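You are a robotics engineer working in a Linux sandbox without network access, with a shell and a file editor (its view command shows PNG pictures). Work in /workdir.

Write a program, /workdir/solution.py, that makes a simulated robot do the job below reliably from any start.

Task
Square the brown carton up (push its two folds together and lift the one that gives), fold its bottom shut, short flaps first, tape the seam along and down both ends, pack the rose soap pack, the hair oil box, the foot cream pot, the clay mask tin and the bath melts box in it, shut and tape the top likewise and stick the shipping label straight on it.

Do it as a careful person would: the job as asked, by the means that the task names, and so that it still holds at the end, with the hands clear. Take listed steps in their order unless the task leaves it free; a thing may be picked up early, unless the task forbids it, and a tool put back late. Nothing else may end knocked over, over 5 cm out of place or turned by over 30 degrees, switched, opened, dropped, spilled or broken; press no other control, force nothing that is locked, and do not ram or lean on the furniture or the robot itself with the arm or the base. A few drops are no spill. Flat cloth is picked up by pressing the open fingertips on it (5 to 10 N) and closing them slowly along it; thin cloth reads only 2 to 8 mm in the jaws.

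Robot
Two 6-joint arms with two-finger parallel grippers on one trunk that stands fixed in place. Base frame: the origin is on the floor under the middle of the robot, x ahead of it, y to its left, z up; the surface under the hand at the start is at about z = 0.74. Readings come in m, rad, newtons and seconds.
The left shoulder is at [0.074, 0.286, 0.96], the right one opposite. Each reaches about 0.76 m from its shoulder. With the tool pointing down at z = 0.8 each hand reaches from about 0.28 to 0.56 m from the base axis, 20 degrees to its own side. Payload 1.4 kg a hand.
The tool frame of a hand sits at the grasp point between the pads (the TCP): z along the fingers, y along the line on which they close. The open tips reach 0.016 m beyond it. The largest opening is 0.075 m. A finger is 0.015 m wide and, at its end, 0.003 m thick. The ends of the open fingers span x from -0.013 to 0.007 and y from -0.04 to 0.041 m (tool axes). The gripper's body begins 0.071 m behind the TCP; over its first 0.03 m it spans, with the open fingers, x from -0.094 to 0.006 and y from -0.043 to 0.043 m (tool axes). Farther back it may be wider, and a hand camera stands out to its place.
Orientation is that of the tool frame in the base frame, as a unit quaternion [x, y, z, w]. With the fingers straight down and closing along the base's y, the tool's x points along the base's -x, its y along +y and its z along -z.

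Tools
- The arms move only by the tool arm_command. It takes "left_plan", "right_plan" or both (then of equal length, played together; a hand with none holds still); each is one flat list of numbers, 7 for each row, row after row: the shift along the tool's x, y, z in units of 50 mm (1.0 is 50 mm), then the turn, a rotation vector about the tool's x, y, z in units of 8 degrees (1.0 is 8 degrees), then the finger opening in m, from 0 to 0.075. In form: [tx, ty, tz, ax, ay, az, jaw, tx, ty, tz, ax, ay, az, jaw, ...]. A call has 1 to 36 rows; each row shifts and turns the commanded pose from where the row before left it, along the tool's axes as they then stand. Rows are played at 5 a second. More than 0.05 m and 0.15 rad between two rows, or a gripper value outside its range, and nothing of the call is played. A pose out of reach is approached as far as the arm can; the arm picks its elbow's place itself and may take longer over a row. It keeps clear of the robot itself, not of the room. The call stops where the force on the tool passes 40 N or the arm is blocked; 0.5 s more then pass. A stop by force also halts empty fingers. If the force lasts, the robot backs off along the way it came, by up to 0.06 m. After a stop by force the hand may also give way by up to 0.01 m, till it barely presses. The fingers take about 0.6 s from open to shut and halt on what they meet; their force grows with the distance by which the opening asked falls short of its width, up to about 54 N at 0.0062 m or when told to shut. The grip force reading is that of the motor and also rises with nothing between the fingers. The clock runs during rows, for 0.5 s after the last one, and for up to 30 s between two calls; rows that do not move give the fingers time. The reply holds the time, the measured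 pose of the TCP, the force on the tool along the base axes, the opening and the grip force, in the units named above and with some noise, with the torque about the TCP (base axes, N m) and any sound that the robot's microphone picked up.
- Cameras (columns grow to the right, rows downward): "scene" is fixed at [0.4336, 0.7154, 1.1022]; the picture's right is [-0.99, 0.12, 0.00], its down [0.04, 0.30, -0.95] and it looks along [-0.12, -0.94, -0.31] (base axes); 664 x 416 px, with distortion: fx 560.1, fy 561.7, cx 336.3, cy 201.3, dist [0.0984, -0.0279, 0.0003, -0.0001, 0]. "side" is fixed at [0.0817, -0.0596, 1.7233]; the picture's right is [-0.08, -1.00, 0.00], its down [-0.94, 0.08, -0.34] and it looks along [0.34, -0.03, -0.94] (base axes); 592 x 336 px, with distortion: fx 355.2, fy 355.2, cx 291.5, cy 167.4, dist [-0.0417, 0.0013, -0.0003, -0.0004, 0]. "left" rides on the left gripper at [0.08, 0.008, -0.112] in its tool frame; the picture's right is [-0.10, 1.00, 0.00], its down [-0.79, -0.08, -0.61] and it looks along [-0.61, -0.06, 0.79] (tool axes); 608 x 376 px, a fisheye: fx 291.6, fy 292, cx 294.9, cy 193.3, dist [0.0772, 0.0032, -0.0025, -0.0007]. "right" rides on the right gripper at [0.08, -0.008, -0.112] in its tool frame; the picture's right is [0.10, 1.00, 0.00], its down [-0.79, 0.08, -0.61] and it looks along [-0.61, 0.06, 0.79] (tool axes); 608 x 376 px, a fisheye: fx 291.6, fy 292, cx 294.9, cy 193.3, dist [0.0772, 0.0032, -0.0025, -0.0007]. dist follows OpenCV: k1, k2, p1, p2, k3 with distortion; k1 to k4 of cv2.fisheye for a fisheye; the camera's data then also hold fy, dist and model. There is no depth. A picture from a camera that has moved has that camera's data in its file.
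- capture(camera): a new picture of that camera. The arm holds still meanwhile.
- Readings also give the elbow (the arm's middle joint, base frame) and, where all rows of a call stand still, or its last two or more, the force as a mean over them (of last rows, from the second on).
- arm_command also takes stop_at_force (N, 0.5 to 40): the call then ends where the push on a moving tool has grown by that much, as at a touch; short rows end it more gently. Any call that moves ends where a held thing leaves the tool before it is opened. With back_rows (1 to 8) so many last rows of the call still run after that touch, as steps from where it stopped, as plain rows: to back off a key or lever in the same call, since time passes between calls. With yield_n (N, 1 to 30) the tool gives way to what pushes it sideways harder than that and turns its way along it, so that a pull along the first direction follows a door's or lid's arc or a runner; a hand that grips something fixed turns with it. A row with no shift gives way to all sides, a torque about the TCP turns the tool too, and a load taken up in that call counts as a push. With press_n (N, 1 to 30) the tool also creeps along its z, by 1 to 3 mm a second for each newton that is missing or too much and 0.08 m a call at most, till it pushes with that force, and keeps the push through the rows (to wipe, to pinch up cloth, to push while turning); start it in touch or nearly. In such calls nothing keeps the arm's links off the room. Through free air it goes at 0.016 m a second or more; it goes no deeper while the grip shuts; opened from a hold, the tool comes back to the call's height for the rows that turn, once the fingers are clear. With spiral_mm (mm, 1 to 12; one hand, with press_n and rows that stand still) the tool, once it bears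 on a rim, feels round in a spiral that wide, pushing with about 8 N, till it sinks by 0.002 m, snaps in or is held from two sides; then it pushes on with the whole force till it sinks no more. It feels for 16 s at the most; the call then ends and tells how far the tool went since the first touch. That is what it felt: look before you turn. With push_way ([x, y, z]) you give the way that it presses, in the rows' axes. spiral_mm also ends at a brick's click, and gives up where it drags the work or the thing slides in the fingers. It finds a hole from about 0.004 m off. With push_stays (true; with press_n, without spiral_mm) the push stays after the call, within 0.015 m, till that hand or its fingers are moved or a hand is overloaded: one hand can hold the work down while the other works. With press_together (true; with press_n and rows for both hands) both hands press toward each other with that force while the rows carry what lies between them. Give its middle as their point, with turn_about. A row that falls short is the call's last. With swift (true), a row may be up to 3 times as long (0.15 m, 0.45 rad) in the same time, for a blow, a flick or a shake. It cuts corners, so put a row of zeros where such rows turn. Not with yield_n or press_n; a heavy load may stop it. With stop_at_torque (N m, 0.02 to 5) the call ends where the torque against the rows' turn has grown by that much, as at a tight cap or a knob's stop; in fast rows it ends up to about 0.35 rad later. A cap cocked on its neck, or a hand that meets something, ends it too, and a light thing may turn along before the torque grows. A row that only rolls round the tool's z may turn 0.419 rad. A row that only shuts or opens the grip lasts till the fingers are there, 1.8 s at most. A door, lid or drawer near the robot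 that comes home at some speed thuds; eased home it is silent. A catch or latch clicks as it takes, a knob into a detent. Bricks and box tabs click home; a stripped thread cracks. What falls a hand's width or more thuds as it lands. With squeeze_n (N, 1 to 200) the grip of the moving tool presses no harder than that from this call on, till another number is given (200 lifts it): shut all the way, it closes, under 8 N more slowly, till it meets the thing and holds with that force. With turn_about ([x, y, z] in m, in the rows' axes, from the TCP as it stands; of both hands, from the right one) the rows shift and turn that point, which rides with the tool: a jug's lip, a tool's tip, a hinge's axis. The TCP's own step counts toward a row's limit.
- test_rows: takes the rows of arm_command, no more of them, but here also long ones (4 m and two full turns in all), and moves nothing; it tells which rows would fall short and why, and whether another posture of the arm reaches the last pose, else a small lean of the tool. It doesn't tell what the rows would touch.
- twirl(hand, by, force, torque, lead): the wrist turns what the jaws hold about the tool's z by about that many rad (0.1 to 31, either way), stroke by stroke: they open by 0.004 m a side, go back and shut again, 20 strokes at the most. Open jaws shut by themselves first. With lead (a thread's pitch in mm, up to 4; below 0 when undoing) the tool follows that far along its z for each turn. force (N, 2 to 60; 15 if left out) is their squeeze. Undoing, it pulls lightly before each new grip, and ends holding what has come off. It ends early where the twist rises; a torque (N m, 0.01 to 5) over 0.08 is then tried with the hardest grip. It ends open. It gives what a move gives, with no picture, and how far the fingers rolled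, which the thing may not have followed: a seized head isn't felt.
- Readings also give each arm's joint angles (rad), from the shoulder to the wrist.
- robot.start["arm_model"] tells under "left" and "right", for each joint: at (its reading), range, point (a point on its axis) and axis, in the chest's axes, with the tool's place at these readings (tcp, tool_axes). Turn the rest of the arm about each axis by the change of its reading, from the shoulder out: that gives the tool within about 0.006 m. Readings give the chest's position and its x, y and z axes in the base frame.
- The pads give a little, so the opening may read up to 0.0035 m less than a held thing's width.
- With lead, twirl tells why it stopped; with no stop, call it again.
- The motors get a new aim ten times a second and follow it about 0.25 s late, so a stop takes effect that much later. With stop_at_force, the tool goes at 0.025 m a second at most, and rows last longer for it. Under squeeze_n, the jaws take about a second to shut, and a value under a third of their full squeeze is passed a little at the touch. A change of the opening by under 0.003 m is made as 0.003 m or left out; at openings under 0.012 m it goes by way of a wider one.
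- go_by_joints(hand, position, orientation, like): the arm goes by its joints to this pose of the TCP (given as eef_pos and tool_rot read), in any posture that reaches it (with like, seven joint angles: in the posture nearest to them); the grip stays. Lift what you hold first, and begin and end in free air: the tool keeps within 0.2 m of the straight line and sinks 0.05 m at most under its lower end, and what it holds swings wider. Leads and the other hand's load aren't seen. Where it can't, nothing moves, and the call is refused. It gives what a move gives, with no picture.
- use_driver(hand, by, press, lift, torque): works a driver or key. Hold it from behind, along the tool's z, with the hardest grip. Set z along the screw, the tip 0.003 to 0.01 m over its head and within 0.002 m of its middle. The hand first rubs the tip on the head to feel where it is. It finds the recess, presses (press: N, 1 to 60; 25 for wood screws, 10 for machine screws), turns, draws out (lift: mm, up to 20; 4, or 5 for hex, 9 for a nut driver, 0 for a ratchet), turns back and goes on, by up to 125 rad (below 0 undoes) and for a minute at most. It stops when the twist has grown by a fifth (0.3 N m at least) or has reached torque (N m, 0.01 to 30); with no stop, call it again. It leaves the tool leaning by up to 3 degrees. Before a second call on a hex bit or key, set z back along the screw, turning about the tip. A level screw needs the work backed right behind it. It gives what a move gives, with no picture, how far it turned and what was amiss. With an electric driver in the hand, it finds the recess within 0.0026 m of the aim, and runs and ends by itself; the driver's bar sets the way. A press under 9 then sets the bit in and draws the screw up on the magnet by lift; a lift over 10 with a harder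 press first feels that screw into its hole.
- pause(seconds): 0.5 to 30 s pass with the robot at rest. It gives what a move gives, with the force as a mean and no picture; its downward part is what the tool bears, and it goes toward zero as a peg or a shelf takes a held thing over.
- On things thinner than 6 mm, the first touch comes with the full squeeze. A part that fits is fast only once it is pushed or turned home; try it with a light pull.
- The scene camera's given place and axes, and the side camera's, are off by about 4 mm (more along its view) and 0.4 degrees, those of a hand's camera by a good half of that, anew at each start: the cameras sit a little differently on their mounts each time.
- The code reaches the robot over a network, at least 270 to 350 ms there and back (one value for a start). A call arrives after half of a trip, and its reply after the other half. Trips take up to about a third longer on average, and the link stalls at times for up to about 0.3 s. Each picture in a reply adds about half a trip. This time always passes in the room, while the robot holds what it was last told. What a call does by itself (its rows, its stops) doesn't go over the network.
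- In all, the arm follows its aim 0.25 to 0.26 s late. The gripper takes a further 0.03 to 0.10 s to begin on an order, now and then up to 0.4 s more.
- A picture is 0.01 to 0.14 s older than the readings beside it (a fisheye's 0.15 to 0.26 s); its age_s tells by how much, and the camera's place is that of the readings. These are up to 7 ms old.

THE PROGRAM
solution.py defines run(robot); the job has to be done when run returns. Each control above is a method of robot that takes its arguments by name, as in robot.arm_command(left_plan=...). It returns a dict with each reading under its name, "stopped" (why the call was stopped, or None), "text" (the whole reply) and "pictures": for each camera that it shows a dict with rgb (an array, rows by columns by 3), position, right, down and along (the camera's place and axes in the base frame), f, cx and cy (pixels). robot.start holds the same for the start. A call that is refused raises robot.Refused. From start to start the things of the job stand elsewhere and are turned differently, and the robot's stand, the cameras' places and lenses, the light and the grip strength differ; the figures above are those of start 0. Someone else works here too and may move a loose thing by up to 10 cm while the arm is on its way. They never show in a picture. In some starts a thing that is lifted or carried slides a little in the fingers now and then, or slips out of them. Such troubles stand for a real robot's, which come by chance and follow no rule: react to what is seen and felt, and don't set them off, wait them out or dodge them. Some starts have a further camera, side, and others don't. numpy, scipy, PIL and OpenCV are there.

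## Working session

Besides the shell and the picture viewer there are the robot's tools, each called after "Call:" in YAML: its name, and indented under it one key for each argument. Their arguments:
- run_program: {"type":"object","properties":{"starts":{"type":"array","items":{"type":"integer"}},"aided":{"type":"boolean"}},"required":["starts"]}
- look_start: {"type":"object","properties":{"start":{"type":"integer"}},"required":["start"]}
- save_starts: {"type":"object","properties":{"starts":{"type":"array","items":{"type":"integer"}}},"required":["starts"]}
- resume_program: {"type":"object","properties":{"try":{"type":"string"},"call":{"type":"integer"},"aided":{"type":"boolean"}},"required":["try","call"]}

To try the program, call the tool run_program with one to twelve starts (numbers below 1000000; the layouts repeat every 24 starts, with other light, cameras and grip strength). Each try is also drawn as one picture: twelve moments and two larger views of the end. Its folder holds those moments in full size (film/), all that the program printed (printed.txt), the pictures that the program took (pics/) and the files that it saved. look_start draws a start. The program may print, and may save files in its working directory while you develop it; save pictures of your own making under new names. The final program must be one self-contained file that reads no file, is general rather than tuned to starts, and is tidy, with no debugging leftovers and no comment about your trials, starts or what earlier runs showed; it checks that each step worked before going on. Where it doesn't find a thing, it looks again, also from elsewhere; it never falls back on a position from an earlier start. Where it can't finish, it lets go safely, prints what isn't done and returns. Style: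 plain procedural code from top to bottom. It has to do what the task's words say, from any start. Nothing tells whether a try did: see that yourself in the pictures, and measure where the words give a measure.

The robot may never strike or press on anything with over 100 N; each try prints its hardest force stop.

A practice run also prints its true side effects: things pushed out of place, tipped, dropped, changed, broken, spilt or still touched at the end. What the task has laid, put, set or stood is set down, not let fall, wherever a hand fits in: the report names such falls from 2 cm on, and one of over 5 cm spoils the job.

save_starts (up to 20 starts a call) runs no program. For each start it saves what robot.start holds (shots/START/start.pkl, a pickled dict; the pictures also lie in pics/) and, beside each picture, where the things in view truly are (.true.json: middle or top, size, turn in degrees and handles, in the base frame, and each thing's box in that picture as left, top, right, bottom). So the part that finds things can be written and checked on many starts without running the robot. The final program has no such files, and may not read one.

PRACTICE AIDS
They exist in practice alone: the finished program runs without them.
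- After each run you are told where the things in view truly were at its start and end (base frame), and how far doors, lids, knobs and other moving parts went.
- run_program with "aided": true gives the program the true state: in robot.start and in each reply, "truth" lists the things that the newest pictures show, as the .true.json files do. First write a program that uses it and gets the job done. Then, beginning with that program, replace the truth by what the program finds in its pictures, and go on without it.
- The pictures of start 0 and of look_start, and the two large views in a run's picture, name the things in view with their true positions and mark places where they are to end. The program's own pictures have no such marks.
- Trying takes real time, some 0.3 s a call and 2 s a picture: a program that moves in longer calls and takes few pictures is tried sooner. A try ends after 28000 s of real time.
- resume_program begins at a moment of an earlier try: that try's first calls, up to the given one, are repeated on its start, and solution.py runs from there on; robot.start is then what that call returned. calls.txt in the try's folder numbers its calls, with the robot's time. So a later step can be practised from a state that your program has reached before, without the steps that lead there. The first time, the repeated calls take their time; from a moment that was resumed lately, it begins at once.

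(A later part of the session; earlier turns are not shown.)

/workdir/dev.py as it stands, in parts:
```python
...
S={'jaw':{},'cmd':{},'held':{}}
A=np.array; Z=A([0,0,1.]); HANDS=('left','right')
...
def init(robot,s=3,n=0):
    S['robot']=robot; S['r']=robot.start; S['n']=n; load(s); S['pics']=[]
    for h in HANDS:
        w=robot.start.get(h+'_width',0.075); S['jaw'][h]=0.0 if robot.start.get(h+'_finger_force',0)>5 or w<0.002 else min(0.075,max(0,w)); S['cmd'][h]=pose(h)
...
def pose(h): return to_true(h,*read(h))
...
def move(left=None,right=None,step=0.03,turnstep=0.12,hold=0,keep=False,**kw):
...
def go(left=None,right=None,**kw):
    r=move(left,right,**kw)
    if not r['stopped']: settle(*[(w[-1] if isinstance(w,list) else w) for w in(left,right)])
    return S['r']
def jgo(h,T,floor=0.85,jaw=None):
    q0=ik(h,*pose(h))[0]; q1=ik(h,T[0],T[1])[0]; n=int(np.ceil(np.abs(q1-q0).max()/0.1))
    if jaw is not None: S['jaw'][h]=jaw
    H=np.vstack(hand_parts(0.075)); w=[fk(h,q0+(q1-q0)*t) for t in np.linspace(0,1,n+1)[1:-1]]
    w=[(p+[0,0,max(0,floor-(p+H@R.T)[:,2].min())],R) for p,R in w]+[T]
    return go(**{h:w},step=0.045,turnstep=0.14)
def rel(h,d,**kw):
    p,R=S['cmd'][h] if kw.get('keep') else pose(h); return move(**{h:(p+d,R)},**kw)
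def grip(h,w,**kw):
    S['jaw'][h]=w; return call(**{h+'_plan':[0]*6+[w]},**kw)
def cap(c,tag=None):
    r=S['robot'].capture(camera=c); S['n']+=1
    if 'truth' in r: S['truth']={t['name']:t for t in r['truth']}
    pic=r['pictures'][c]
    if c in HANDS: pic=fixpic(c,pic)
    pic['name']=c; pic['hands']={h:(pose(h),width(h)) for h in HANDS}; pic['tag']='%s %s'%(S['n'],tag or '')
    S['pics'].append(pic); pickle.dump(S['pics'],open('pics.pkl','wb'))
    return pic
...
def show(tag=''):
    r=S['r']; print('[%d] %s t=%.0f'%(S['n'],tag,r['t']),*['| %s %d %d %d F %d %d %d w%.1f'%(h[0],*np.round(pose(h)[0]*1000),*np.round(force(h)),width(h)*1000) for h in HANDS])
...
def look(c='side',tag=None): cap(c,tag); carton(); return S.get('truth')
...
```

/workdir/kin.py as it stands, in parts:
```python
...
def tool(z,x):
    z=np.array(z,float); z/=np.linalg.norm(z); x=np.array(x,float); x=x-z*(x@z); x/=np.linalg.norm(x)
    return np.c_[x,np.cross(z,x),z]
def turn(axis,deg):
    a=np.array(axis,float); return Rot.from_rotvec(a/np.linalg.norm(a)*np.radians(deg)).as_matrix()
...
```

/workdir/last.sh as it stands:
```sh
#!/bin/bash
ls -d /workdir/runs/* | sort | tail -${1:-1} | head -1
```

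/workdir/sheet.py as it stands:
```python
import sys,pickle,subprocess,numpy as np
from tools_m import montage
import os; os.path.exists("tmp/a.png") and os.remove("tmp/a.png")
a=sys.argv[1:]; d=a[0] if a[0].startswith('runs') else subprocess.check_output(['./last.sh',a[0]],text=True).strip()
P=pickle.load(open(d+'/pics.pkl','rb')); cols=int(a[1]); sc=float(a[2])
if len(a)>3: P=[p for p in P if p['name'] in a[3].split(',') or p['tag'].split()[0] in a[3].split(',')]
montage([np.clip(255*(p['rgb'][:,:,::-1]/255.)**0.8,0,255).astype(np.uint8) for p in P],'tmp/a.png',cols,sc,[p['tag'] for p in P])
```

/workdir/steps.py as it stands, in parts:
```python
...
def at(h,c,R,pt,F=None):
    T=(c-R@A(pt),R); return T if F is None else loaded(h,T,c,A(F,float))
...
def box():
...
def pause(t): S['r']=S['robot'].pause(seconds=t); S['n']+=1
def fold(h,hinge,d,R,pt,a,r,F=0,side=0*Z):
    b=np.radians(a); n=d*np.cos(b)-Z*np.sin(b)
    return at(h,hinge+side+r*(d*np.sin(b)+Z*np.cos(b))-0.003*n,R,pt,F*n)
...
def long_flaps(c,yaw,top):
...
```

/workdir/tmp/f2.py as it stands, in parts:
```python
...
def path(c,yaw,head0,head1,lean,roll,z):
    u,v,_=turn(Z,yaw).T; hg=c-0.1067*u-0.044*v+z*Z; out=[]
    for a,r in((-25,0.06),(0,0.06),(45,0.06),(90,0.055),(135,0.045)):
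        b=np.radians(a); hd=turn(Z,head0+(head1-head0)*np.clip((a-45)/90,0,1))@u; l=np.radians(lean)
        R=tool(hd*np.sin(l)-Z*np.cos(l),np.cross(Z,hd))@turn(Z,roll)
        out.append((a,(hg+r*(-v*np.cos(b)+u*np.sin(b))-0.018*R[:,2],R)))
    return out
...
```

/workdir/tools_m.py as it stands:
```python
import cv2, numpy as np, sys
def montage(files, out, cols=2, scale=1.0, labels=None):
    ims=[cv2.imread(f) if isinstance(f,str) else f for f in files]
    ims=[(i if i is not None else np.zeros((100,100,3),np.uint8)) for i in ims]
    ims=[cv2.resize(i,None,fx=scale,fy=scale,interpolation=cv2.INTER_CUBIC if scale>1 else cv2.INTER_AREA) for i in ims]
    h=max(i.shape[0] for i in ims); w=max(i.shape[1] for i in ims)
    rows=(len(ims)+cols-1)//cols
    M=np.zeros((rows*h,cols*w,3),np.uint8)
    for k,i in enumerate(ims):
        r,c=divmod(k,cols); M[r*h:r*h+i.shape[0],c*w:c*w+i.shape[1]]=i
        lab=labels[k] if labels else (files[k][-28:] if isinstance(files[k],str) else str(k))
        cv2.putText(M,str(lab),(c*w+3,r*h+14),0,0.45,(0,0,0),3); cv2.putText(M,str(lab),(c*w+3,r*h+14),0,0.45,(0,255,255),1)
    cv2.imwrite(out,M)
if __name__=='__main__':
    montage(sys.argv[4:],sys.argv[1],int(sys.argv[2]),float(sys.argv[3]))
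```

View /workdir/start0/pics/000_scene.png

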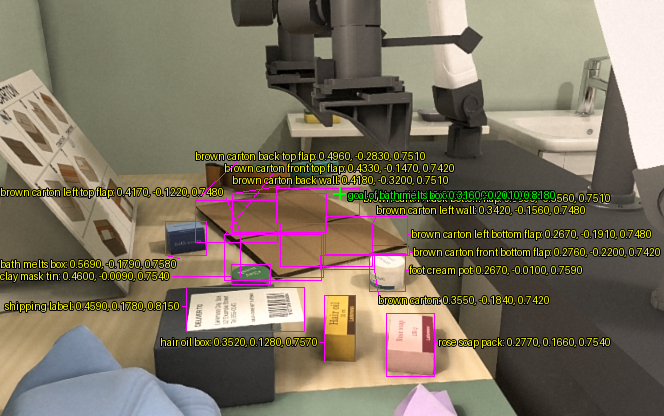

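View /workdir/start0/pics/000_side.png

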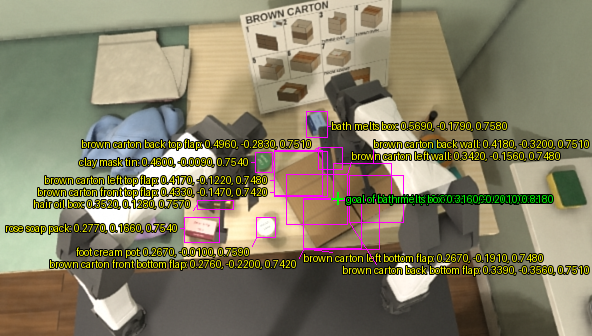

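```bash
cd /workdir; cat runs/034_start3/log.txt; sed -n 186,210p runs/035_start3/calls.txt | cut -c1-120; cat cal.py fitter.py geo.py
```

```text
[173] 100 t=198 | l 350 -107 914 F 1 -1 4 w0.0 | r 445 -245 963 F -1 0 0 w2.6
   carton [0.317, -0.203, 0.866] -59.0 90 bB=-8 fB=0 lB=106 rB=1 fT=0 lT=0 bW=90 lW=89 rW=89
   carton [0.317, -0.203, 0.866] -59.0 90 bB=-8 fB=0 lB=107 rB=1 fT=0 lT=0 bW=90 lW=89 rW=89
   carton [0.317, -0.203, 0.866] -59.0 90 bB=-8 fB=0 lB=63 rB=1 rT=0 bW=90 lW=89 rW=89
   carton [0.317, -0.203, 0.865] -59.0 90 bB=-8 fB=0 lB=63 rB=1 rT=0 bW=90 lW=89 rW=89
[181] 120 t=226 | l 347 -101 892 F 1 -2 1 w0.0 | r 444 -242 963 F 0 0 -1 w2.6
   carton [0.315, -0.199, 0.865] -59.0 90 bB=-8 fB=0 lB=128 rB=0 lT=0 bW=91 lW=88 rW=88
   carton [0.315, -0.199, 0.865] -59.0 90 bB=-8 fB=0 lB=70 rB=0 rT=0 bW=91 lW=88 rW=88
[185] 135 t=231 | l 342 -93 881 F 3 -5 1 w0.0 | r 442 -240 963 F -1 0 -1 w2.6
   carton [0.312, -0.196, 0.865] -58.0 90 bB=-8 fB=0 lB=141 rB=0 fT=0 lT=0 bW=91 lW=88 rW=88
   carton [0.312, -0.196, 0.865] -58.0 90 bB=-8 fB=0 lB=77 rB=0 lT=0 rT=0 bW=91 lW=88 rW=88
[189] 150 t=236 | l 335 -85 873 F 3 -5 2 w0.0 | r 441 -240 963 F 0 1 2 w2.6
   carton [0.311, -0.195, 0.865] -58.0 90 bB=-8 fB=0 lB=152 rB=0 fT=0 lT=0 bW=91 lW=88 rW=88
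   carton [0.31, -0.195, 0.866] -59.0 90 bB=-8 fB=0 lB=83 rB=0 lT=0 rT=0 bW=91 lW=88 rW=88
186 240.4 s arm_command
187 241.7 s arm_command
188 242.0 s capture
189 244.5 s arm_command
190 245.6 s arm_command
191 246.7 s arm_command
192 247.7 s arm_command
193 249.4 s arm_command
194 250.4 s arm_command
195 251.5 s arm_command
196 253.1 s arm_command
197 253.4 s capture
198 255.1 s arm_command
199 255.4 s capture
200 257.1 s arm_command
201 257.4 s capture
202 259.2 s arm_command
203 259.6 s capture
204 261.8 s arm_command
205 262.1 s capture
206 262.6 s capture
207 266.4 s arm_command
208 267.4 s arm_command
209 268.5 s arm_command
210 271.6 s arm_command
import numpy as np, pickle
from kin import *
SAG=np.array([0,0,0,0.3,0.4,0.1])
def gravity(h,q):
    p,R,P,A=fk(h,q,True)
    ms=[(1,(P[1]+P[2])/2,1.4),(2,(P[2]+P[3])/2,1.0),(3,(P[3]+P[4])/2,0.45),(4,P[4],0.4),(5,p+R@[-0.03,0,-0.09],0.7)]
    return np.array([sum(np.cross(c-P[j],[0,0,-9.81*m])@A[j] for k,c,m in ms if k>=j) for j in range(6)])
CAL={}
def load(s):
    x,th=pickle.load(open('/workdir/tmp/bb%d.pkl'%s,'rb')); CAL['right'],CAL['left']=th
def true_of(h,q):
    t=CAL[h]; tau=gravity(h,q)
    dq=t[:6]+np.r_[0,t[17:22]*tau[1:]+t[22:27]*np.tanh(tau[1:]/0.05)]
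    p,R=fk(h,q+np.radians(dq)); b=np.array([0.06,0.3 if h=='left' else -0.3,0.96]); Q=Rot.from_rotvec(np.radians([t[9],t[10],0])).as_matrix()
    return b+Q@(p-b)+t[6:9]/1000,Q@R
def to_true(h,p,R):
    q,_=ik(h,p,R); p0,R0=fk(h,q); p1,R1=true_of(h,q)
    return p+p1-p0,R1@R0.T@R
def to_read(h,p,R):
    a,A=np.array(p,float),R
    for _ in range(4):
        b,B=to_true(h,a,A); a=a+p-b; A=R@B.T@A
    return a,A
MOUNT={'left':(np.array([0.08,0.008,-0.112]),np.array([[-0.10,1.00,0.00],[-0.79,-0.08,-0.61],[-0.61,-0.06,0.79]]))}
def fixcam(h,c,p,R):
    P,Q=to_true(h,p,R); t=CAL[h]; c=dict(c); M=Q@Rot.from_rotvec(np.radians(t[14:17])).as_matrix()@R.T
    c['position']=P+Q@(R.T@(c['position']-p)+t[11:14]/1000)
    for k in('right','down','along'): c[k]=M@c[k]
    return c
def mount(h):
    r=pickle.load(open('/workdir/shots/3/start.pkl','rb')); c=r['pictures'][h]; R=Rot.from_quat(r[h+'_tool_rot']).as_matrix()
    return R.T@(c['position']-r[h+'_eef_pos']),np.array([c['right'],c['down'],c['along']])@R
MNT={h:mount(h) for h in('left','right')}
def fixpic(h,c):
    t,M=MNT[h]; R=Rot.from_matrix(np.array([c['right'],c['down'],c['along']]).T@M).as_matrix()
    return fixcam(h,c,c['position']-R@t,R)
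import numpy as np, cv2
from scipy.ndimage import map_coordinates
from geo import *
from kin import *
CHANNELS=np.array([[0.2,0.2,0.2],[2.0,-2.0,0.0],[0.0,1.2,-1.2]])
def prep(c):
    if 'log' not in c:
        c['log']=np.log(cv2.GaussianBlur(c['rgb'].astype(np.float32),(0,0),0.7)+10)@CHANNELS.T.astype(np.float32)
    if 'free' not in c: c['free']=np.ones(c['rgb'].shape[:2],np.uint8)
    return c
def blot(c,parts,grow=3):
    m=np.zeros(c['rgb'].shape[:2],np.uint8)
    for P in parts:
        P=np.vstack([P,((P[:,None]+P)/2).reshape(-1,3)]); P=P[(P-c['position'])@c['along']>0.005]
        if len(P)>2: cv2.fillConvexPoly(m,cv2.convexHull(project(c,P).clip(-3000,3000).astype(np.int32)),1)
    c['free']=prep(c)['free']&(1-cv2.dilate(m,np.ones((2*grow+1,)*2,np.uint8)))
def sample(im,uv):
    s=uv.shape[:-1]; uv=uv.reshape(s[0],-1,2).astype(np.float32)
    return cv2.remap(im,uv[...,0],uv[...,1],cv2.INTER_LINEAR if im.dtype==np.float32 else cv2.INTER_NEAREST).reshape(s+im.shape[2:])
def hidden(eye,P,faces,slack=0.004):
    out=np.zeros(len(P),bool); d=P-eye
    for F in faces:
        n=np.cross(F[1]-F[0],F[2]-F[0]); n=n/np.linalg.norm(n); t=((F[0]-eye)@n)/(d@n+1e-12); X=eye+d*t[:,None]
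        side=np.cross(n,np.roll(F,-1,0)-F); side/=np.linalg.norm(side,axis=1,keepdims=True)
        out|=(t>0)&(t<1)&(np.abs((P-F[0])@n)>slack*0.3)&((1-t)*np.linalg.norm(d,axis=1)>slack)&((X@side.T-(F*side).sum(1)).min(1)>-0.0005)
    return out
def line(a,b,n): 
    t=(np.arange(n)+0.5)/n; return np.stack([a+(b-a)*t[:,None],np.tile((b-a)/np.linalg.norm(b-a),(n,1))],1)
def ring(c,r,n):
    t=np.arange(n)*2*np.pi/n; e=np.c_[np.cos(t),np.sin(t),0*t]
    return np.stack([np.array(c)+r*e,e[:,[1,0,2]]*[-1,1,0]],1)
def profile(c,S,reach):
    u=project(c,S[:,0]); t=project(c,S[:,0]+0.001*S[:,1])-u; t/=np.linalg.norm(t,axis=1,keepdims=True)+1e-9; n=t[:,::-1]*[1,-1]
    o=np.arange(-reach-1.5,reach+1.6,0.5); G=u[:,None,None]+o[None,:,None,None]*n[:,None,None]+np.array([-2,-1,0,1,2.])[None,None,:,None]*t[:,None,None]
    v=sample(c['log'],G).mean(2); ok=sample(c['free'],G).min(2)
    g=np.linalg.norm(v[:,4:]-v[:,:-4],axis=2)*ok[:,4:]*ok[:,:-4]
    return u,n,o[2:-2],g,ok[:,len(o)//2]>0
def fit(pics,model,x0,sd,reaches=(10,6,4,2.5,2.5),camsd=None,x=None):
    x0=np.array(x0,float); x=x0.copy() if x is None else np.array(x,float); sd=np.array(sd,float); m=len(x)
    y=np.zeros((len(pics),6))
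    for reach in reaches:
        obs=[]
        for k,c in enumerate(pics):
            cc=shifted(prep(c),y[k]); S,faces,keep=model(x,c['position']); keep=keep&~hidden(c['position'],S[:,0],faces)&((S[:,0]-c['position'])@c['along']>0.02)
            idx=np.where(keep)[0]
            if len(idx)==0: continue
            u,n,o,g,ok=profile(cc,S[idx],reach)
            pk=(g[:,1:-1]>=g[:,:-2])&(g[:,1:-1]>g[:,2:]); sc=np.minimum(g[:,1:-1],0.3)**0.7*pk*np.exp(-0.5*(o[1:-1]/reach*1.3)**2); b=sc.argmax(1)+1; r=np.arange(len(b))
            gm,ga,gb=g[r,b],g[r,b-1],g[r,b+1]; off=o[b]+0.25*(gb-ga)/np.maximum(2*gm-ga-gb,1e-6)
            w=np.clip((gm-0.025)/0.08,0,1)*ok*(sc.max(1)>0)
            obs.append((k,idx,u+n*np.clip(off,-reach,reach)[:,None],n,w,ok))
        def res(v):
            out=[]
            for k,idx,u,n,w,ok in obs:
                cc=shifted(pics[k],v[m+6*k:m+6*k+6]) if camsd is not None else pics[k]
                out.append(((project(cc,model(v[:m],pics[k]['position'])[0][idx,0])-u)*n).sum(1))
            return np.concatenate(out)
        v=np.r_[x,y.ravel()] if camsd is not None else x; s=np.r_[sd,np.tile(camsd,len(pics))] if camsd is not None else sd; v0=np.r_[x0,np.zeros(len(v)-m)]
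        W=np.concatenate([o[4] for o in obs]); r=res(v); J=np.array([(res(v+e*1e-3)-r)/1e-3 for e in np.diag(s)]).T; d=np.zeros(len(v))
        for _ in range(5):
            e=r+J@d; w=W/(1+(e/(0.3*reach))**2)/(0.8*reach)**2; A=J.T@(J*w[:,None])+np.eye(len(v))
            d=-np.linalg.solve(A,J.T@(r*w)+(v-v0)/s)
        v=v+d*s; x=v[:m]
        if camsd is not None: y=v[m:].reshape(-1,6)
    seen=np.concatenate([o[5] for o in obs])
    return x,dict(q=(W*(np.abs(e)<1.3)).sum()/max(1,seen.sum()),n=seen.sum(),sd=(np.sqrt(np.diag(np.linalg.inv(A)))*s)[:m],y=y)
def shifted(c,d):
    if not np.any(d): return c
    c=dict(c); Q=Rot.from_rotvec(d[3:]).as_matrix(); c['position']=c['position']+d[:3]
    for k in('right','down','along'): c[k]=Q@c[k]
    return c
def overlay(c,model,x,s=1):
    im=cv2.resize(c['rgb'][:,:,::-1],None,fx=s,fy=s,interpolation=cv2.INTER_CUBIC); prep(c)
    S,faces,keep=model(x,c['position']); keep=keep&~hidden(c['position'],S[:,0],faces)&((S[:,0]-c['position'])@c['along']>0.02)
    if keep.any():
      u=project(c,S[keep,0]); ok=sample(c['free'],u[:,None])[:,0]
      for p,o in zip((u+0.5)*s-0.5,ok): cv2.circle(im,tuple(np.round(p*8).astype(int).clip(-30000,30000).tolist()),8,(0,0,255) if o else (255,0,0),-1,cv2.LINE_AA,3)
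    return im
def boxfaces(x,y,z):
    P=boxpts(x,y,z); return [P[list(i)] for i in((0,1,3,2),(4,6,7,5),(0,4,5,1),(2,3,7,6),(0,2,6,4),(1,5,7,3))]
def cylinder(c,r,z0,z1,eye,n=32):
    c=np.array([c[0],c[1],0.]); d=(eye-c)*[1,1,0]; D=np.linalg.norm(d); d/=D; e=np.array([-d[1],d[0],0]); k=min(r/D,0.99)
    tang=[c+r*(k*d+s*np.sqrt(1-k*k)*e) for s in(1,-1)]
    a,b=ring(c+[0,0,z0],r,n),ring(c+[0,0,z1],r,n); front=(a[:,0]-c)@d>r*k
    S=np.vstack([a,b]+[line(t+[0,0,z0],t+[0,0,z1],5) for t in tang]); keep=np.r_[front|(eye[2]<z0),front|(eye[2]>z1),np.ones(10,bool)]
    q=ring(c,r*0.97,10)[:,0]; t0,t1=[c+(t-c)*0.95 for t in tang]
    return S,[q+[0,0,z0+0.001],q+[0,0,z1-0.001],np.array([t0+[0,0,z0],t1+[0,0,z0],t1+[0,0,z1],t0+[0,0,z1]])],keep
def block(x,y,z,eye,n=(8,8,8),inner=True):
    B=(x,y,z); S=[];keep=[]
    for ax in range(3):
        i,j=(ax+1)%3,(ax+2)%3
        for a in(0,1):
            for b in(0,1):
                p=np.zeros((2,3)); p[:,ax]=B[ax]; p[:,i]=B[i][a]; p[:,j]=B[j][b]; S.append(line(p[0],p[1],n[ax]))
                va,vb=(eye[i]-B[i][a])*(2*a-1)>0,(eye[j]-B[j][b])*(2*b-1)>0; keep+=[(va or vb) if inner else va!=vb]*n[ax]
    return np.vstack(S),boxfaces(*[(a+0.001,b-0.001) for a,b in B]),np.array(keep)
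def placed(parts,p,R):
    S=np.vstack([a[0] for a in parts])@R.T; S[:,0]+=p
    return S,[F@R.T+p for a in parts for F in a[1]],np.concatenate([a[2] for a in parts])
import numpy as np, cv2, json
from scipy.spatial.transform import Rotation as Rot
def loadpic(base):
    d=json.load(open(base+'.json'))
    for k in('position','right','down','along','dist'):
        if k in d: d[k]=np.array(d[k],float)
    d['rgb']=cv2.imread(base+'.png')[:,:,::-1].copy()
    return d
def camR(c): return np.array([c['right'],c['down'],c['along']],float)
def project(c,P):
    P=np.asarray(P,float); X=(P-c['position'])@camR(c).T
    k=c['dist']
    if c['model']=='fisheye':
        r=np.hypot(X[...,0],X[...,1])+1e-12; th=np.arctan2(r,X[...,2]); t2=th*th
        s=th*(1+t2*(k[0]+t2*(k[1]+t2*(k[2]+t2*k[3]))))/r
        x,y=X[...,0]*s,X[...,1]*s
    else:
        z=np.maximum(X[...,2],1e-3); a,b=X[...,0]/z,X[...,1]/z; r2=np.minimum(a*a+b*b,2.0)
        s=1+r2*(k[0]+r2*(k[1]+r2*k[4]))
        x=a*s+2*k[2]*a*b+k[3]*(r2+2*a*a); y=b*s+k[2]*(r2+2*b*b)+2*k[3]*a*b
    return np.stack([c['f']*x+c['cx'],c['fy']*y+c['cy']],-1)
def rays(c,uv):
    uv=np.asarray(uv,float); x=(uv[...,0]-c['cx'])/c['f']; y=(uv[...,1]-c['cy'])/c['fy']; k=c['dist']
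    if c['model']=='fisheye':
        rd=np.hypot(x,y)+1e-12; th=rd.copy()
        for _ in range(8):
            t2=th*th; th=rd/(1+t2*(k[0]+t2*(k[1]+t2*(k[2]+t2*k[3]))))
        d=np.stack([x/rd*np.sin(th),y/rd*np.sin(th),np.cos(th)],-1)
    else:
        a,b=x.copy(),y.copy()
        for _ in range(8):
            r2=a*a+b*b; s=1+r2*(k[0]+r2*(k[1]+r2*k[4]))
            a,b=(x-2*k[2]*a*b-k[3]*(r2+2*a*a))/s,(y-k[2]*(r2+2*b*b)-2*k[3]*a*b)/s
        d=np.stack([a,b,np.ones_like(a)],-1); d/=np.linalg.norm(d,axis=-1,keepdims=True)
    return d@camR(c)
def onz(c,uv,z):
    d=rays(c,uv); return c['position']+d*((z-c['position'][2])/d[...,2])[...,None]
def ortho(c,z,x0=0.1,x1=0.85,y0=-0.75,y1=0.45,res=0.001):
    xs=np.arange(x1,x0,-res); ys=np.arange(y1,y0,-res)
    P=np.stack([*np.meshgrid(xs,ys,indexing='ij'),np.full((len(xs),len(ys)),z)],-1)
    uv=project(c,P).astype(np.float32)
    return cv2.remap(c['rgb'],uv[...,0],uv[...,1],cv2.INTER_CUBIC)
def triang(cs,uvs):
    A=np.zeros((3,3));b=np.zeros(3)
    for c,uv in zip(cs,uvs):
        d=rays(c,np.array(uv,float)); M=np.eye(3)-np.outer(d,d); A+=M; b+=M@c['position']
    p=np.linalg.solve(A,b)
    return p,[np.round(project(c,p)-uv,1) for c,uv in zip(cs,uvs)]
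```

```bash
cd /workdir; cat > solution.py <<'E'
import sys; sys.path.insert(0,'/workdir')
from steps import *
def run(robot):
    init(robot,n=202); S['jaw']['right']=0; T=pose('right'); c=A([0.395,-0.174,0]); yaw=-56; u,v,_=turn(Z,yaw).T; hg=c+0.1067*u+0.908*Z
    up=(T[0]+0.065*Z-0.01*u,T[1]); mid=(T[0]+0.035*Z-0.005*u,T[1])
    for n in(1,1,2,4):
        look()
        for _ in range(n): pause(30)
        move(right=[mid,up],keep=True); show('after %d'%n); look(); pause(10); look(); move(right=[mid,T],keep=True)
E
```

```text
(no output)
```

Call:
resume_program:
  try: "035_start3"
  call: 202
  aided: true

```text
start 3: the program ran to its end; ended at 568 s after 32 calls; force stops 0; side effects: order carton right bottom is still touched; picture: runs/036_start3/film.png
truly, at the start (base frame, m): brown carton middle [0.375, -0.105, 0.742], turned -90.0 degrees; rose soap pack middle [0.257, 0.204, 0.754], turned 66.0 degrees; brown carton inside top [0.333, -0.105, 0.818], turned -90.0 degrees; hair oil box middle [0.394, 0.24, 0.757], turned -119.0 degrees; foot cream pot middle [0.347, 0.14, 0.759], turned 87.0 degrees; clay mask tin middle [0.451, 0.057, 0.754], turned 37.0 degrees; bath melts box middle [0.544, 0.042, 0.758], turned -46.0 degrees; shipping label middle [0.522, 0.182, 0.815], turned -78.0 degrees; purple face cloth middle [0.302, 0.435, 0.768], its own corners [[0.325, 0.547, 0.743], [0.36, 0.43, 0.745], [0.268, 0.32, 0.743], [0.366, 0.452, 0.786]], 21% lying open; brown carton left bottom flap middle [0.293, -0.075, 0.748], turned to 0.0 degrees (shut 90.0, open 0.0); brown carton front bottom flap middle [0.289, -0.105, 0.742], turned to 0.0 degrees (shut 90.0, open 0.0); brown carton left wall middle [0.375, -0.075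, 0.748], turned to 2.0 degrees (shut 90.0, open 0.0); brown carton back bottom flap middle [0.289, -0.255, 0.751], turned to 0.0 degrees (shut 90.0, open 0.0); brown carton left top flap middle [0.457, -0.075, 0.748], turned to 0.0 degrees (shut 90.0, open 0.0); brown carton back wall middle [0.375, -0.255, 0.751], turned to 178.0 degrees (shut 90.0, open 0.0); brown carton front top flap middle [0.461, -0.105, 0.742], turned to 0.0 degrees (shut 90.0, open 0.0)
truly, at the end (base frame, m): brown carton middle [0.37, -0.245, 0.864], turned -51.0 degrees; rose soap pack middle [0.257, 0.204, 0.754], turned 66.0 degrees; brown carton inside top [0.429, -0.196, 0.906], turned -51.0 degrees; hair oil box middle [0.394, 0.24, 0.757], turned -119.0 degrees; foot cream pot middle [0.347, 0.14, 0.759], turned 87.0 degrees; clay mask tin middle [0.451, 0.057, 0.754], turned 37.0 degrees; bath melts box middle [0.544, 0.042, 0.758], turned -46.0 degrees; shipping label middle [0.522, 0.182, 0.815], turned -78.0 degrees; brown carton right bottom flap middle [0.477, -0.252, 0.918], turned to 75.1 degrees (shut 90.0, open 0.0); brown carton front bottom flap middle [0.37, -0.244, 0.95], turned to 0.1 degrees (shut 90.0, open 0.0); brown carton left wall middle [0.364, -0.116, 0.864], turned to 87.4 degrees (shut 90.0, open 0.0); brown carton left bottom flap middle [0.387, -0.146, 0.913], turned to 83.4 degrees (shut 90.0, open 0.0); brown carton right wall middle [0.499, -0.282, 0.864], turned to 87.4 degrees (shut 90.0, open 0.0); brown carton back wall middle [0.493, -0.153, 0.864], turned to 92.6 degrees (shut 90.0, open 0.0); brown carton back bottom flap middle [0.498, -0.149, 0.95], turned to -9.0 degrees (shut 90.0, open 0.0); brown carton front top flap middle [0.37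, -0.244, 0.778], turned to 0.3 degrees (shut 90.0, open 0.0)
truly, parts that move: brown carton left bottom flap turns from 90 (shut) to 0 (open) degrees: 0 at the start, 0 to 83.9 on the way, 83.4 at the end; brown carton front bottom flap turns from 90 (shut) to 0 (open) degrees: 0 at the start, 0 to 0.2 on the way, 0.1 at the end; brown carton left wall turns from 90 (shut) to 0 (open) degrees: 2 at the start, 2 to 89.1 on the way, 87.4 at the end; brown carton back bottom flap turns from 90 (shut) to 0 (open) degrees: 0 at the start, -9 to 0 on the way, -9 at the end; brown carton left top flap turns from 90 (shut) to 0 (open) degrees: 0 at the start, 0 to 0 on the way, -0 at the end; brown carton back wall turns from 90 (shut) to 0 (open) degrees: 178 at the start, 90.9 to 178 on the way, 92.6 at the end; brown carton front top flap turns from 90 (shut) to 0 (open) degrees: 0 at the start, 0 to 0.3 on the way, 0.3 at the end; brown carton right bottom flap turns from 90 (shut) to 0 (open) degrees: -0.2 at the start, -0.2 to 124.6 on the way, 75.1 at the end
```

```bash
cd /workdir; cat $(./last.sh)/log.txt
```

```text
   carton [0.327, -0.211, 0.864] -56.0 90 bB=-8 fB=0 lB=83 rB=122 lT=0 bW=92 lW=87 rW=87
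[205] after 1 t=292 | l 312 -52 902 F -1 0 0 w49.9 | r 427 -214 959 F 1 0 -1 w0.0
   carton [0.34, -0.223, 0.864] -54.0 90 bB=-8 fB=0 lB=83 rB=75 lT=0 bW=92 lW=87 rW=87
   carton [0.34, -0.223, 0.864] -54.0 90 bB=-8 fB=0 lB=83 rB=75 lT=0 bW=92 lW=87 rW=87
   carton [0.34, -0.224, 0.864] -54.0 90 bB=-8 fB=0 lB=83 rB=118 lT=0 bW=92 lW=87 rW=87
[212] after 1 t=339 | l 312 -52 902 F -1 1 0 w49.9 | r 429 -213 961 F 0 0 -2 w0.0
   carton [0.351, -0.228, 0.864] -52.0 90 bB=-8 fB=0 lB=83 rB=75 lT=0 bW=92 lW=87 rW=87
   carton [0.351, -0.228, 0.864] -52.0 90 bB=-8 fB=0 lB=83 rB=75 lT=0 bW=92 lW=87 rW=87
   carton [0.353, -0.233, 0.864] -52.0 90 bB=-8 fB=0 lB=83 rB=112 lT=0 bW=92 lW=87 rW=87
[220] after 2 t=416 | l 312 -53 902 F -1 0 0 w49.9 | r 428 -215 959 F 0 0 -2 w0.0
   carton [0.362, -0.236, 0.864] -51.0 90 bB=-8 fB=0 lB=83 rB=75 lT=0 bW=92 lW=87 rW=87
   carton [0.362, -0.236, 0.864] -51.0 90 bB=-8 fB=0 lB=83 rB=75 lT=0 bW=92 lW=87 rW=87
   carton [0.368, -0.244, 0.864] -51.0 90 bB=-8 fB=0 lB=83 rB=78 fT=0 bW=92 lW=87 rW=87
[230] after 4 t=555 | l 312 -53 902 F 0 0 0 w49.9 | r 427 -214 959 F 0 -1 -2 w0.0
   carton [0.37, -0.245, 0.864] -51.0 90 bB=-9 fB=0 lB=83 rB=75 lT=0 bW=92 lW=87 rW=87
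   carton [0.37, -0.245, 0.864] -51.0 90 bB=-9 fB=0 lB=83 rB=75 lT=0 bW=92 lW=87 rW=87
```

```bash
cd /workdir; cat > solution.py <<'E'
import sys; sys.path.insert(0,'/workdir')
from steps import *
def run(robot):
    init(robot,n=205); S['jaw']['right']=0; top=0.908
    rel('left',A([-0.01,0.02,0.09])); c,yaw=box(); u,v,_=turn(Z,yaw).T
    RR=tool(-Z+0.18*v,-v); hg=c+0.1067*u+top*Z
    go(right=fold('right',hg,-u,RR,[0,0,0.016],50,0.06,0,-0.04*v)); move(right=[fold('right',hg,-u,RR,[0,0,0.016],a,0.055,3,-0.04*v) for a in(75,97)],keep=True); look()
    RL=tool(1.2*u-Z,-u); hl=c+0.0767*v+0.912*Z
    def far(a,r,F):
        k=np.clip(a/30-1,0,2)/2
        return fold('left',hl,-v,RL,[0.007*k,0,0.016],a,r,F,(0.008-0.05*k)*u)
    a=far(-30,0.07,0); jgo('left',(a[0]+0.04*Z,a[1]),floor=top+0.09,jaw=0); go(left=far(-25,0.065,0)); show('beside'); look()
    for aa in(((0,2),(15,5)),((30,6),),((45,6),),((60,6),),((75,7),),((90,8),)):
        move(left=[far(a,0.06,F) for a,F in aa],step=0.015,keep=True); show('arc %d'%aa[-1][0]); look()
    cap('scene'); cap('left'); cap('right')
E
```

```text
(no output)
```

Call:
resume_program:
  try: "036_start3"
  call: 205
  aided: true

```text
start 3: the program ran to its end; ended at 321 s after 28 calls; force stops 0; side effects: order carton right bottom is still touched; order carton back bottom is still touched; picture: runs/037_start3/film.png
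truly, at the start (base frame, m): brown carton middle [0.375, -0.105, 0.742], turned -90.0 degrees; rose soap pack middle [0.257, 0.204, 0.754], turned 66.0 degrees; brown carton inside top [0.333, -0.105, 0.818], turned -90.0 degrees; hair oil box middle [0.394, 0.24, 0.757], turned -119.0 degrees; foot cream pot middle [0.347, 0.14, 0.759], turned 87.0 degrees; clay mask tin middle [0.451, 0.057, 0.754], turned 37.0 degrees; bath melts box middle [0.544, 0.042, 0.758], turned -46.0 degrees; shipping label middle [0.522, 0.182, 0.815], turned -78.0 degrees; purple face cloth middle [0.302, 0.435, 0.768], its own corners [[0.325, 0.547, 0.743], [0.36, 0.43, 0.745], [0.268, 0.32, 0.743], [0.366, 0.452, 0.786]], 21% lying open; brown carton left bottom flap middle [0.293, -0.075, 0.748], turned to 0.0 degrees (shut 90.0, open 0.0); brown carton front bottom flap middle [0.289, -0.105, 0.742], turned to 0.0 degrees (shut 90.0, open 0.0); brown carton left wall middle [0.375, -0.075, 0.748], turned to 2.0 degrees (shut 90.0, open 0.0); brown carton back bottom flap middle [0.289, -0.255, 0.751], turned to 0.0 degrees (shut 90.0, open 0.0); brown carton left top flap middle [0.457, -0.075, 0.748], turned to 0.0 degrees (shut 90.0, open 0.0); brown carton back wall middle [0.375, -0.255, 0.751], turned to 178.0 degrees (shut 90.0, open 0.0); brown carton front top flap middle [0.461, -0.105, 0.742], turned to 0.0 degrees (shut 90.0, open 0.0)
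truly, at the end (base frame, m): brown carton middle [0.318, -0.289, 0.865], turned -34.0 degrees; rose soap pack middle [0.257, 0.204, 0.754], turned 66.0 degrees; brown carton inside top [0.36, -0.225, 0.907], turned -34.0 degrees; hair oil box middle [0.394, 0.24, 0.757], turned -119.0 degrees; foot cream pot middle [0.347, 0.14, 0.759], turned 87.0 degrees; clay mask tin middle [0.451, 0.057, 0.754], turned 37.0 degrees; bath melts box middle [0.544, 0.042, 0.758], turned -46.0 degrees; shipping label middle [0.522, 0.182, 0.815], turned -78.0 degrees; brown carton back bottom flap middle [0.41, -0.161, 0.951], turned to -6.4 degrees (shut 90.0, open 0.0); brown carton right bottom flap middle [0.421, -0.264, 0.903], turned to 100.3 degrees (shut 90.0, open 0.0); brown carton right wall middle [0.452, -0.286, 0.866], turned to 87.4 degrees (shut 90.0, open 0.0); brown carton front bottom flap middle [0.317, -0.288, 0.951], turned to 0.2 degrees (shut 90.0, open 0.0); brown carton back wall middle [0.409, -0.165, 0.865], turned to 92.6 degrees (shut 90.0, open 0.0); brown carton left bottom flap middle [0.305, -0.189, 0.913], turned to 83.6 degrees (shut 90.0, open 0.0); brown carton left wall middle [0.275, -0.167, 0.864], turned to 87.4 degrees (shut 90.0, open 0.0); brown carton front top flap middle [0.32, -0.288, 0.779], turned to 2.8 degrees (shut 90.0, open 0.0)
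truly, parts that move: brown carton left bottom flap turns from 90 (shut) to 0 (open) degrees: 0 at the start, 0 to 83.7 on the way, 83.6 at the end; brown carton front bottom flap turns from 90 (shut) to 0 (open) degrees: 0 at the start, 0 to 0.2 on the way, 0.2 at the end; brown carton left wall turns from 90 (shut) to 0 (open) degrees: 2 at the start, 2 to 87.5 on the way, 87.4 at the end; brown carton back bottom flap turns from 90 (shut) to 0 (open) degrees: 0 at the start, -8.8 to 0 on the way, -6.4 at the end; brown carton left top flap turns from 90 (shut) to 0 (open) degrees: 0 at the start, 0 to 0 on the way, -0 at the end; brown carton back wall turns from 90 (shut) to 0 (open) degrees: 178 at the start, 92.5 to 178 on the way, 92.6 at the end; brown carton front top flap turns from 90 (shut) to 0 (open) degrees: 0 at the start, 0 to 2.8 on the way, 2.8 at the end; brown carton right bottom flap turns from 90 (shut) to 0 (open) degrees: 122.5 at the start, 75.1 to 124.6 on the way, 100.3 at the end
```

```bash
cd /workdir; cat $(./last.sh)/log.txt; python3 sheet.py 1 3 0.8
```

```text
   carton [0.34, -0.223, 0.864] -54.0 90 bB=-8 fB=0 lB=83 rB=75 bT=0 fT=0 bW=92 lW=87
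   box [ 0.404 -0.178  0.864] -54.0
   carton [0.341, -0.221, 0.864] -54.0 90 bB=-8 fB=0 lB=83 rB=101 bT=0 fT=0 bW=92 lW=87
[217] beside t=307 | l 491 -116 987 F -1 1 -1 w0.0 | r 396 -245 919 F -2 0 2 w0.0
   carton [0.341, -0.221, 0.864] -54.0 90 bB=-8 fB=0 lB=83 rB=101 bT=0 fT=0 bW=92 lW=87
   CLOSE hands 0.008
[219] arc 15 t=310 | l 447 -145 984 F 6 -3 3 w0.0 | r 397 -246 919 F -2 -1 2 w0.0
   carton [0.324, -0.25, 0.864] -48.0 90 bB=-1 fB=0 lB=83 rB=100 bT=0 fT=2 bW=92 lW=87
   CLOSE hands 0.003
[221] arc 30 t=312 | l 431 -154 976 F -1 4 -3 w0.0 | r 397 -246 919 F -3 0 2 w0.0
   carton [0.316, -0.271, 0.864] -42.0 90 bB=-2 fB=0 lB=83 rB=99 bT=0 fT=2 bW=92 lW=87
   CLOSE hands 0.009
[223] arc 45 t=313 | l 418 -147 965 F 7 -2 3 w0.0 | r 396 -246 919 F -3 -1 1 w0.0
   carton [0.316, -0.282, 0.864] -38.0 90 bB=-5 fB=0 lB=83 rB=99 bT=0 fT=1 bW=92 lW=87
[225] arc 60 t=315 | l 408 -138 952 F 7 -1 4 w0.0 | r 395 -247 919 F -3 -2 2 w0.0
   carton [0.317, -0.286, 0.864] -36.0 90 bB=-6 fB=0 lB=83 rB=99 bT=0 fT=1 bW=92 lW=87
[227] arc 75 t=317 | l 404 -138 951 F 6 3 11 w0.0 | r 395 -246 919 F -3 -1 2 w0.0
   carton [0.317, -0.288, 0.864] -35.0 90 bB=-6 fB=0 lB=83 rB=98 bT=-2 fT=2 bW=92 lW=87
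[229] arc 90 t=319 | l 402 -138 952 F 6 2 17 w0.0 | r 394 -246 919 F -2 -1 2 w0.0
   carton [0.318, -0.289, 0.865] -34.0 90 bB=-6 fB=0 lB=83 rB=100 bT=-4 fT=2 bW=92 lW=87
```

```bash
cd /workdir; cat > solution.py <<'E'
import sys; sys.path.insert(0,'/workdir')
from steps import *
def run(robot):
    init(robot,n=169); yaw=-59; u,v,_=turn(Z,yaw).T; top=0.908; c=A([0.3835,-0.165,0])
    RL=tool(0.6*u-Z,-u); hl=c-0.1067*u+top*Z
    L=lambda a,r,F=4:fold('left',hl,u,RL,[0.007,0,0.016],a,r,F)
    up=L(45,0.07,0); go(left=up); move(left=[L(90,0.05),L(105,0.05)],step=0.015,keep=True); move(left=up,keep=True); look()
    grip('right',0.03); rel('right',0.05*Z); c,yaw=box(); u,v,_=turn(Z,yaw).T
    RS=tool(1.1*u-Z,-u); RR=tool(-Z+0.18*v,-v); hg=c+0.1067*u+top*Z; hl=c-0.1067*u+top*Z; RL=tool(0.6*u-Z,-u)
    stop=lambda g,z=0,F=None:at('left',c-(0.1085+g)*u+(top-0.012+z)*Z,RS,[-0.008,0,0.016],F)
    go(left=[stop(0.02,0.08)+(0.05,),stop(0.01)]); move(left=stop(0),keep=True); show('stop')
    go(right=[at('right',hg+0.04*u+0.095*Z,RR,[0,0,0.016])+(0,),at('right',hg+0.025*u+0.06*Z,RR,[0,0,0.016])])
    Rt=lambda a,r,F=4:fold('right',hg,-u,RR,[0,0,0.016],a,r,F,0.005*v)
    aa=((0,1),(15,4),(30,5),(45,5),(60,5),(75,5),(90,4))
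    move(right=[Rt(a,0.06,F) for a,F in aa],left=[stop(0,0,F*np.cos(np.radians(a))*u) for a,F in aa],step=0.015,keep=True); show('arc'); look()
    move(left=[stop(0.02),stop(0.02,0.06)+(0,),L(45,0.07,0),L(90,0.05)],right=[Rt(90,0.06),Rt(90,0.06),Rt(90,0.055),Rt(90,0.05)],keep=True); look()
    move(left=[L(105,0.05),L(122,0.05)],right=[Rt(105,0.05),Rt(126,0.05)],step=0.015,keep=True); show('deep'); look('right'); look(); pause(30); look()
    move(left=[L(90,0.05,0),L(45,0.07,0)],right=[Rt(90,0.05,0),Rt(45,0.08,0)],keep=True); look()
    move(left=(pose('left')[0]+0.06*Z-0.03*u,RL),right=(pose('right')[0]+0.06*Z,RR)); c,yaw=box()
    two=long_flaps(c,yaw,0.912)
E
```

```text
(no output)
```

Call:
resume_program:
  try: "033_start3"
  call: 162
  aided: true

```text
start 3: the program ran to its end; ended at 280 s after 51 calls; force stops 0; side effects: order carton is still touched; order carton front bottom is still touched; order carton back bottom is still touched; picture: runs/038_start3/film.png
truly, at the start (base frame, m): brown carton middle [0.375, -0.105, 0.742], turned -90.0 degrees; rose soap pack middle [0.257, 0.204, 0.754], turned 66.0 degrees; brown carton inside top [0.333, -0.105, 0.818], turned -90.0 degrees; hair oil box middle [0.394, 0.24, 0.757], turned -119.0 degrees; foot cream pot middle [0.347, 0.14, 0.759], turned 87.0 degrees; clay mask tin middle [0.451, 0.057, 0.754], turned 37.0 degrees; bath melts box middle [0.544, 0.042, 0.758], turned -46.0 degrees; shipping label middle [0.522, 0.182, 0.815], turned -78.0 degrees; purple face cloth middle [0.302, 0.435, 0.768], its own corners [[0.325, 0.547, 0.743], [0.36, 0.43, 0.745], [0.268, 0.32, 0.743], [0.366, 0.452, 0.786]], 21% lying open; brown carton left bottom flap middle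 [0.293, -0.075, 0.748], turned to 0.0 degrees (shut 90.0, open 0.0); brown carton front bottom flap middle [0.289, -0.105, 0.742], turned to 0.0 degrees (shut 90.0, open 0.0); brown carton left wall middle [0.375, -0.075, 0.748], turned to 2.0 degrees (shut 90.0, open 0.0); brown carton back bottom flap middle [0.289, -0.255, 0.751], turned to 0.0 degrees (shut 90.0, open 0.0); brown carton left top flap middle [0.457, -0.075, 0.748], turned to 0.0 degrees (shut 90.0, open 0.0); brown carton back wall middle [0.375, -0.255, 0.751], turned to 178.0 degrees (shut 90.0, open 0.0); brown carton front top flap middle [0.461, -0.105, 0.742], turned to 0.0 degrees (shut 90.0, open 0.0)
truly, at the end (base frame, m): brown carton middle [0.353, -0.204, 0.86], turned -48.0 degrees; rose soap pack middle [0.257, 0.204, 0.754], turned 66.0 degrees; brown carton inside top [0.41, -0.152, 0.902], turned -48.0 degrees; hair oil box middle [0.394, 0.24, 0.757], turned -119.0 degrees; foot cream pot middle [0.347, 0.14, 0.759], turned 87.0 degrees; clay mask tin middle [0.451, 0.057, 0.754], turned 37.0 degrees; bath melts box middle [0.544, 0.042, 0.758], turned -46.0 degrees; shipping label middle [0.522, 0.182, 0.815], turned -78.0 degrees; brown carton front bottom flap middle [0.359, -0.199, 0.946], turned to 10.6 degrees (shut 90.0, open 0.0); brown carton back bottom flap middle [0.462, -0.107, 0.946], turned to 12.5 degrees (shut 90.0, open 0.0); brown carton left bottom flap middle [0.364, -0.1, 0.914], turned to 75.6 degrees (shut 90.0, open 0.0); brown carton right bottom flap middle [0.457, -0.204, 0.913], turned to 77.7 degrees (shut 90.0, open 0.0); brown carton back wall middle [0.468, -0.101, 0.86], turned to 90.3 degrees (shut 90.0, open 0.0); brown carton front top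 flap middle [0.344, -0.212, 0.776], turned to -19.6 degrees (shut 90.0, open 0.0); brown carton left wall middle [0.339, -0.073, 0.86], turned to 89.7 degrees (shut 90.0, open 0.0); brown carton right wall middle [0.482, -0.232, 0.86], turned to 89.7 degrees (shut 90.0, open 0.0)
truly, parts that move: brown carton left bottom flap turns from 90 (shut) to 0 (open) degrees: 0 at the start, 0 to 121.5 on the way, 75.6 at the end; brown carton front bottom flap turns from 90 (shut) to 0 (open) degrees: 0 at the start, 0 to 10.6 on the way, 10.6 at the end; brown carton left wall turns from 90 (shut) to 0 (open) degrees: 2 at the start, 2 to 89.7 on the way, 89.7 at the end; brown carton back bottom flap turns from 90 (shut) to 0 (open) degrees: 0 at the start, -9.3 to 12.5 on the way, 12.5 at the end; brown carton left top flap turns from 90 (shut) to 0 (open) degrees: 0 at the start, 0 to 0 on the way, -0 at the end; brown carton back wall turns from 90 (shut) to 0 (open) degrees: 178 at the start, 90.2 to 178 on the way, 90.3 at the end; brown carton front top flap turns from 90 (shut) to 0 (open) degrees: 0 at the start, -19.6 to 0.9 on the way, -19.6 at the end; brown carton right bottom flap turns from 90 (shut) to 0 (open) degrees: 1.6 at the start, 1.3 to 128.2 on the way, 77.7 at the end
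```

```bash
cd /workdir; cat $(./last.sh)/log.txt; python3 sheet.py 1 4 0.6
```

```text
   carton [0.317, -0.202, 0.866] -59.0 90 bB=-8 fB=0 lB=57 rB=1 rT=0 bW=91 lW=88 rW=88
   carton [0.317, -0.203, 0.864] -59.0 90 bB=-8 fB=0 lB=57 rB=1 lT=0 bW=91 lW=88 rW=88
   box [ 0.382 -0.163  0.864] -59.0
[181] stop t=207 | l 318 -59 904 F -1 4 0 w49.9 | r 442 -246 1012 F -3 -1 -1 w29.6
   unreachable right [ 0.455 -0.29   1.019] [  2.  36.  48.  91.  86. -28.] -0.05
[185] arc t=213 | l 319 -60 904 F -2 2 0 w49.9 | r 413 -209 926 F 3 -1 4 w0.0
   carton [0.319, -0.209, 0.864] -57.0 90 bB=-8 fB=0 lB=57 rB=93 lT=0 bW=91 lW=88 rW=88
   carton [0.319, -0.209, 0.864] -57.0 90 bB=-8 fB=0 lB=82 rB=93 rT=0 bW=91 lW=88 rW=88
[189] deep t=219 | l 347 -109 902 F 3 -3 3 w0.0 | r 420 -220 899 F -2 3 4 w0.0
   carton [0.319, -0.209, 0.864] -57.0 90 bB=-9 fB=0 lB=121 rB=125 lT=0 bW=91 lW=88 rW=88
   carton [0.319, -0.209, 0.864] -57.0 90 bB=-9 fB=0 lB=121 rB=126 lT=0 bW=91 lW=88 rW=88
   carton [0.32, -0.209, 0.864] -57.0 90 bB=-9 fB=0 lB=121 rB=128 lT=0 bW=91 lW=88 rW=88
   carton [0.326, -0.214, 0.864] -56.0 90 bB=-9 fB=0 lB=73 rB=77 lT=0 bW=92 lW=87 rW=87
   unreachable right [ 0.421 -0.207  1.038] [ 14.  30.  53.  91.  88. -16.] -0.05
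   carton [0.326, -0.214, 0.864] -56.0 90 bB=-9 fB=0 lB=73 rB=77 lT=0 bW=92 lW=87 rW=87
   box [ 0.39  -0.171  0.864] -56.0
   CLOSE hands -0.004
   CLOSE hands 0.007
   CLOSE hands 0.007
[205] beside t=267 | l 478 -110 982 F 0 0 0 w0.0 | r 289 -236 976 F 2 -2 1 w0.0
   carton [0.326, -0.214, 0.864] -56.0 90 bB=-9 fB=0 lB=73 rB=77 fT=0 bW=92 lW=87 rW=87
[207] arc 15 t=270 | l 442 -131 984 F 9 0 3 w0.0 | r 318 -218 972 F -7 -5 -1 w0.0
   carton [0.33, -0.222, 0.864] -53.0 90 bB=10 fB=8 lB=73 rB=77 bT=1 fT=0 bW=90 lW=89 rW=89
[209] arc 30 t=272 | l 440 -133 982 F 9 8 8 w0.0 | r 316 -217 958 F -10 -8 -2 w0.0
   carton [0.33, -0.222, 0.864] -53.0 90 bB=11 fB=8 lB=73 rB=77 bT=1 fT=0 bW=90 lW=89 rW=89
   CLOSE hands 0.009
[211] arc 45 t=274 | l 442 -130 983 F 17 5 6 w0.0 | r 321 -215 946 F -17 -8 7 w0.0
   carton [0.335, -0.219, 0.864] -52.0 90 bB=11 fB=8 lB=73 rB=77 bT=4 fT=-3 bW=90 lW=89 rW=89
   CLOSE hands 0.010
[213] arc 60 t=275 | l 442 -125 982 F 20 6 7 w0.0 | r 324 -213 937 F -20 -9 15 w0.0
   carton [0.339, -0.216, 0.864] -51.0 90 bB=11 fB=9 lB=74 rB=77 fT=-5 lT=0 bW=90 lW=89 rW=89
[215] arc 75 t=277 | l 445 -117 981 F 24 8 9 w0.0 | r 332 -210 928 F -22 -8 24 w0.0
   carton [0.346, -0.21, 0.863] -50.0 90 bB=11 fB=10 lB=74 rB=77 fT=-11 lT=0 bW=90 lW=89 rW=89
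[217] arc 90 t=279 | l 445 -106 976 F 24 8 13 w0.0 | r 341 -210 916 F -22 -5 28 w0.0
   carton [0.353, -0.204, 0.86] -48.0 90 bB=12 fB=10 lB=75 rB=77 fT=-19 lT=0 bW=90 lW=89 rW=89
```

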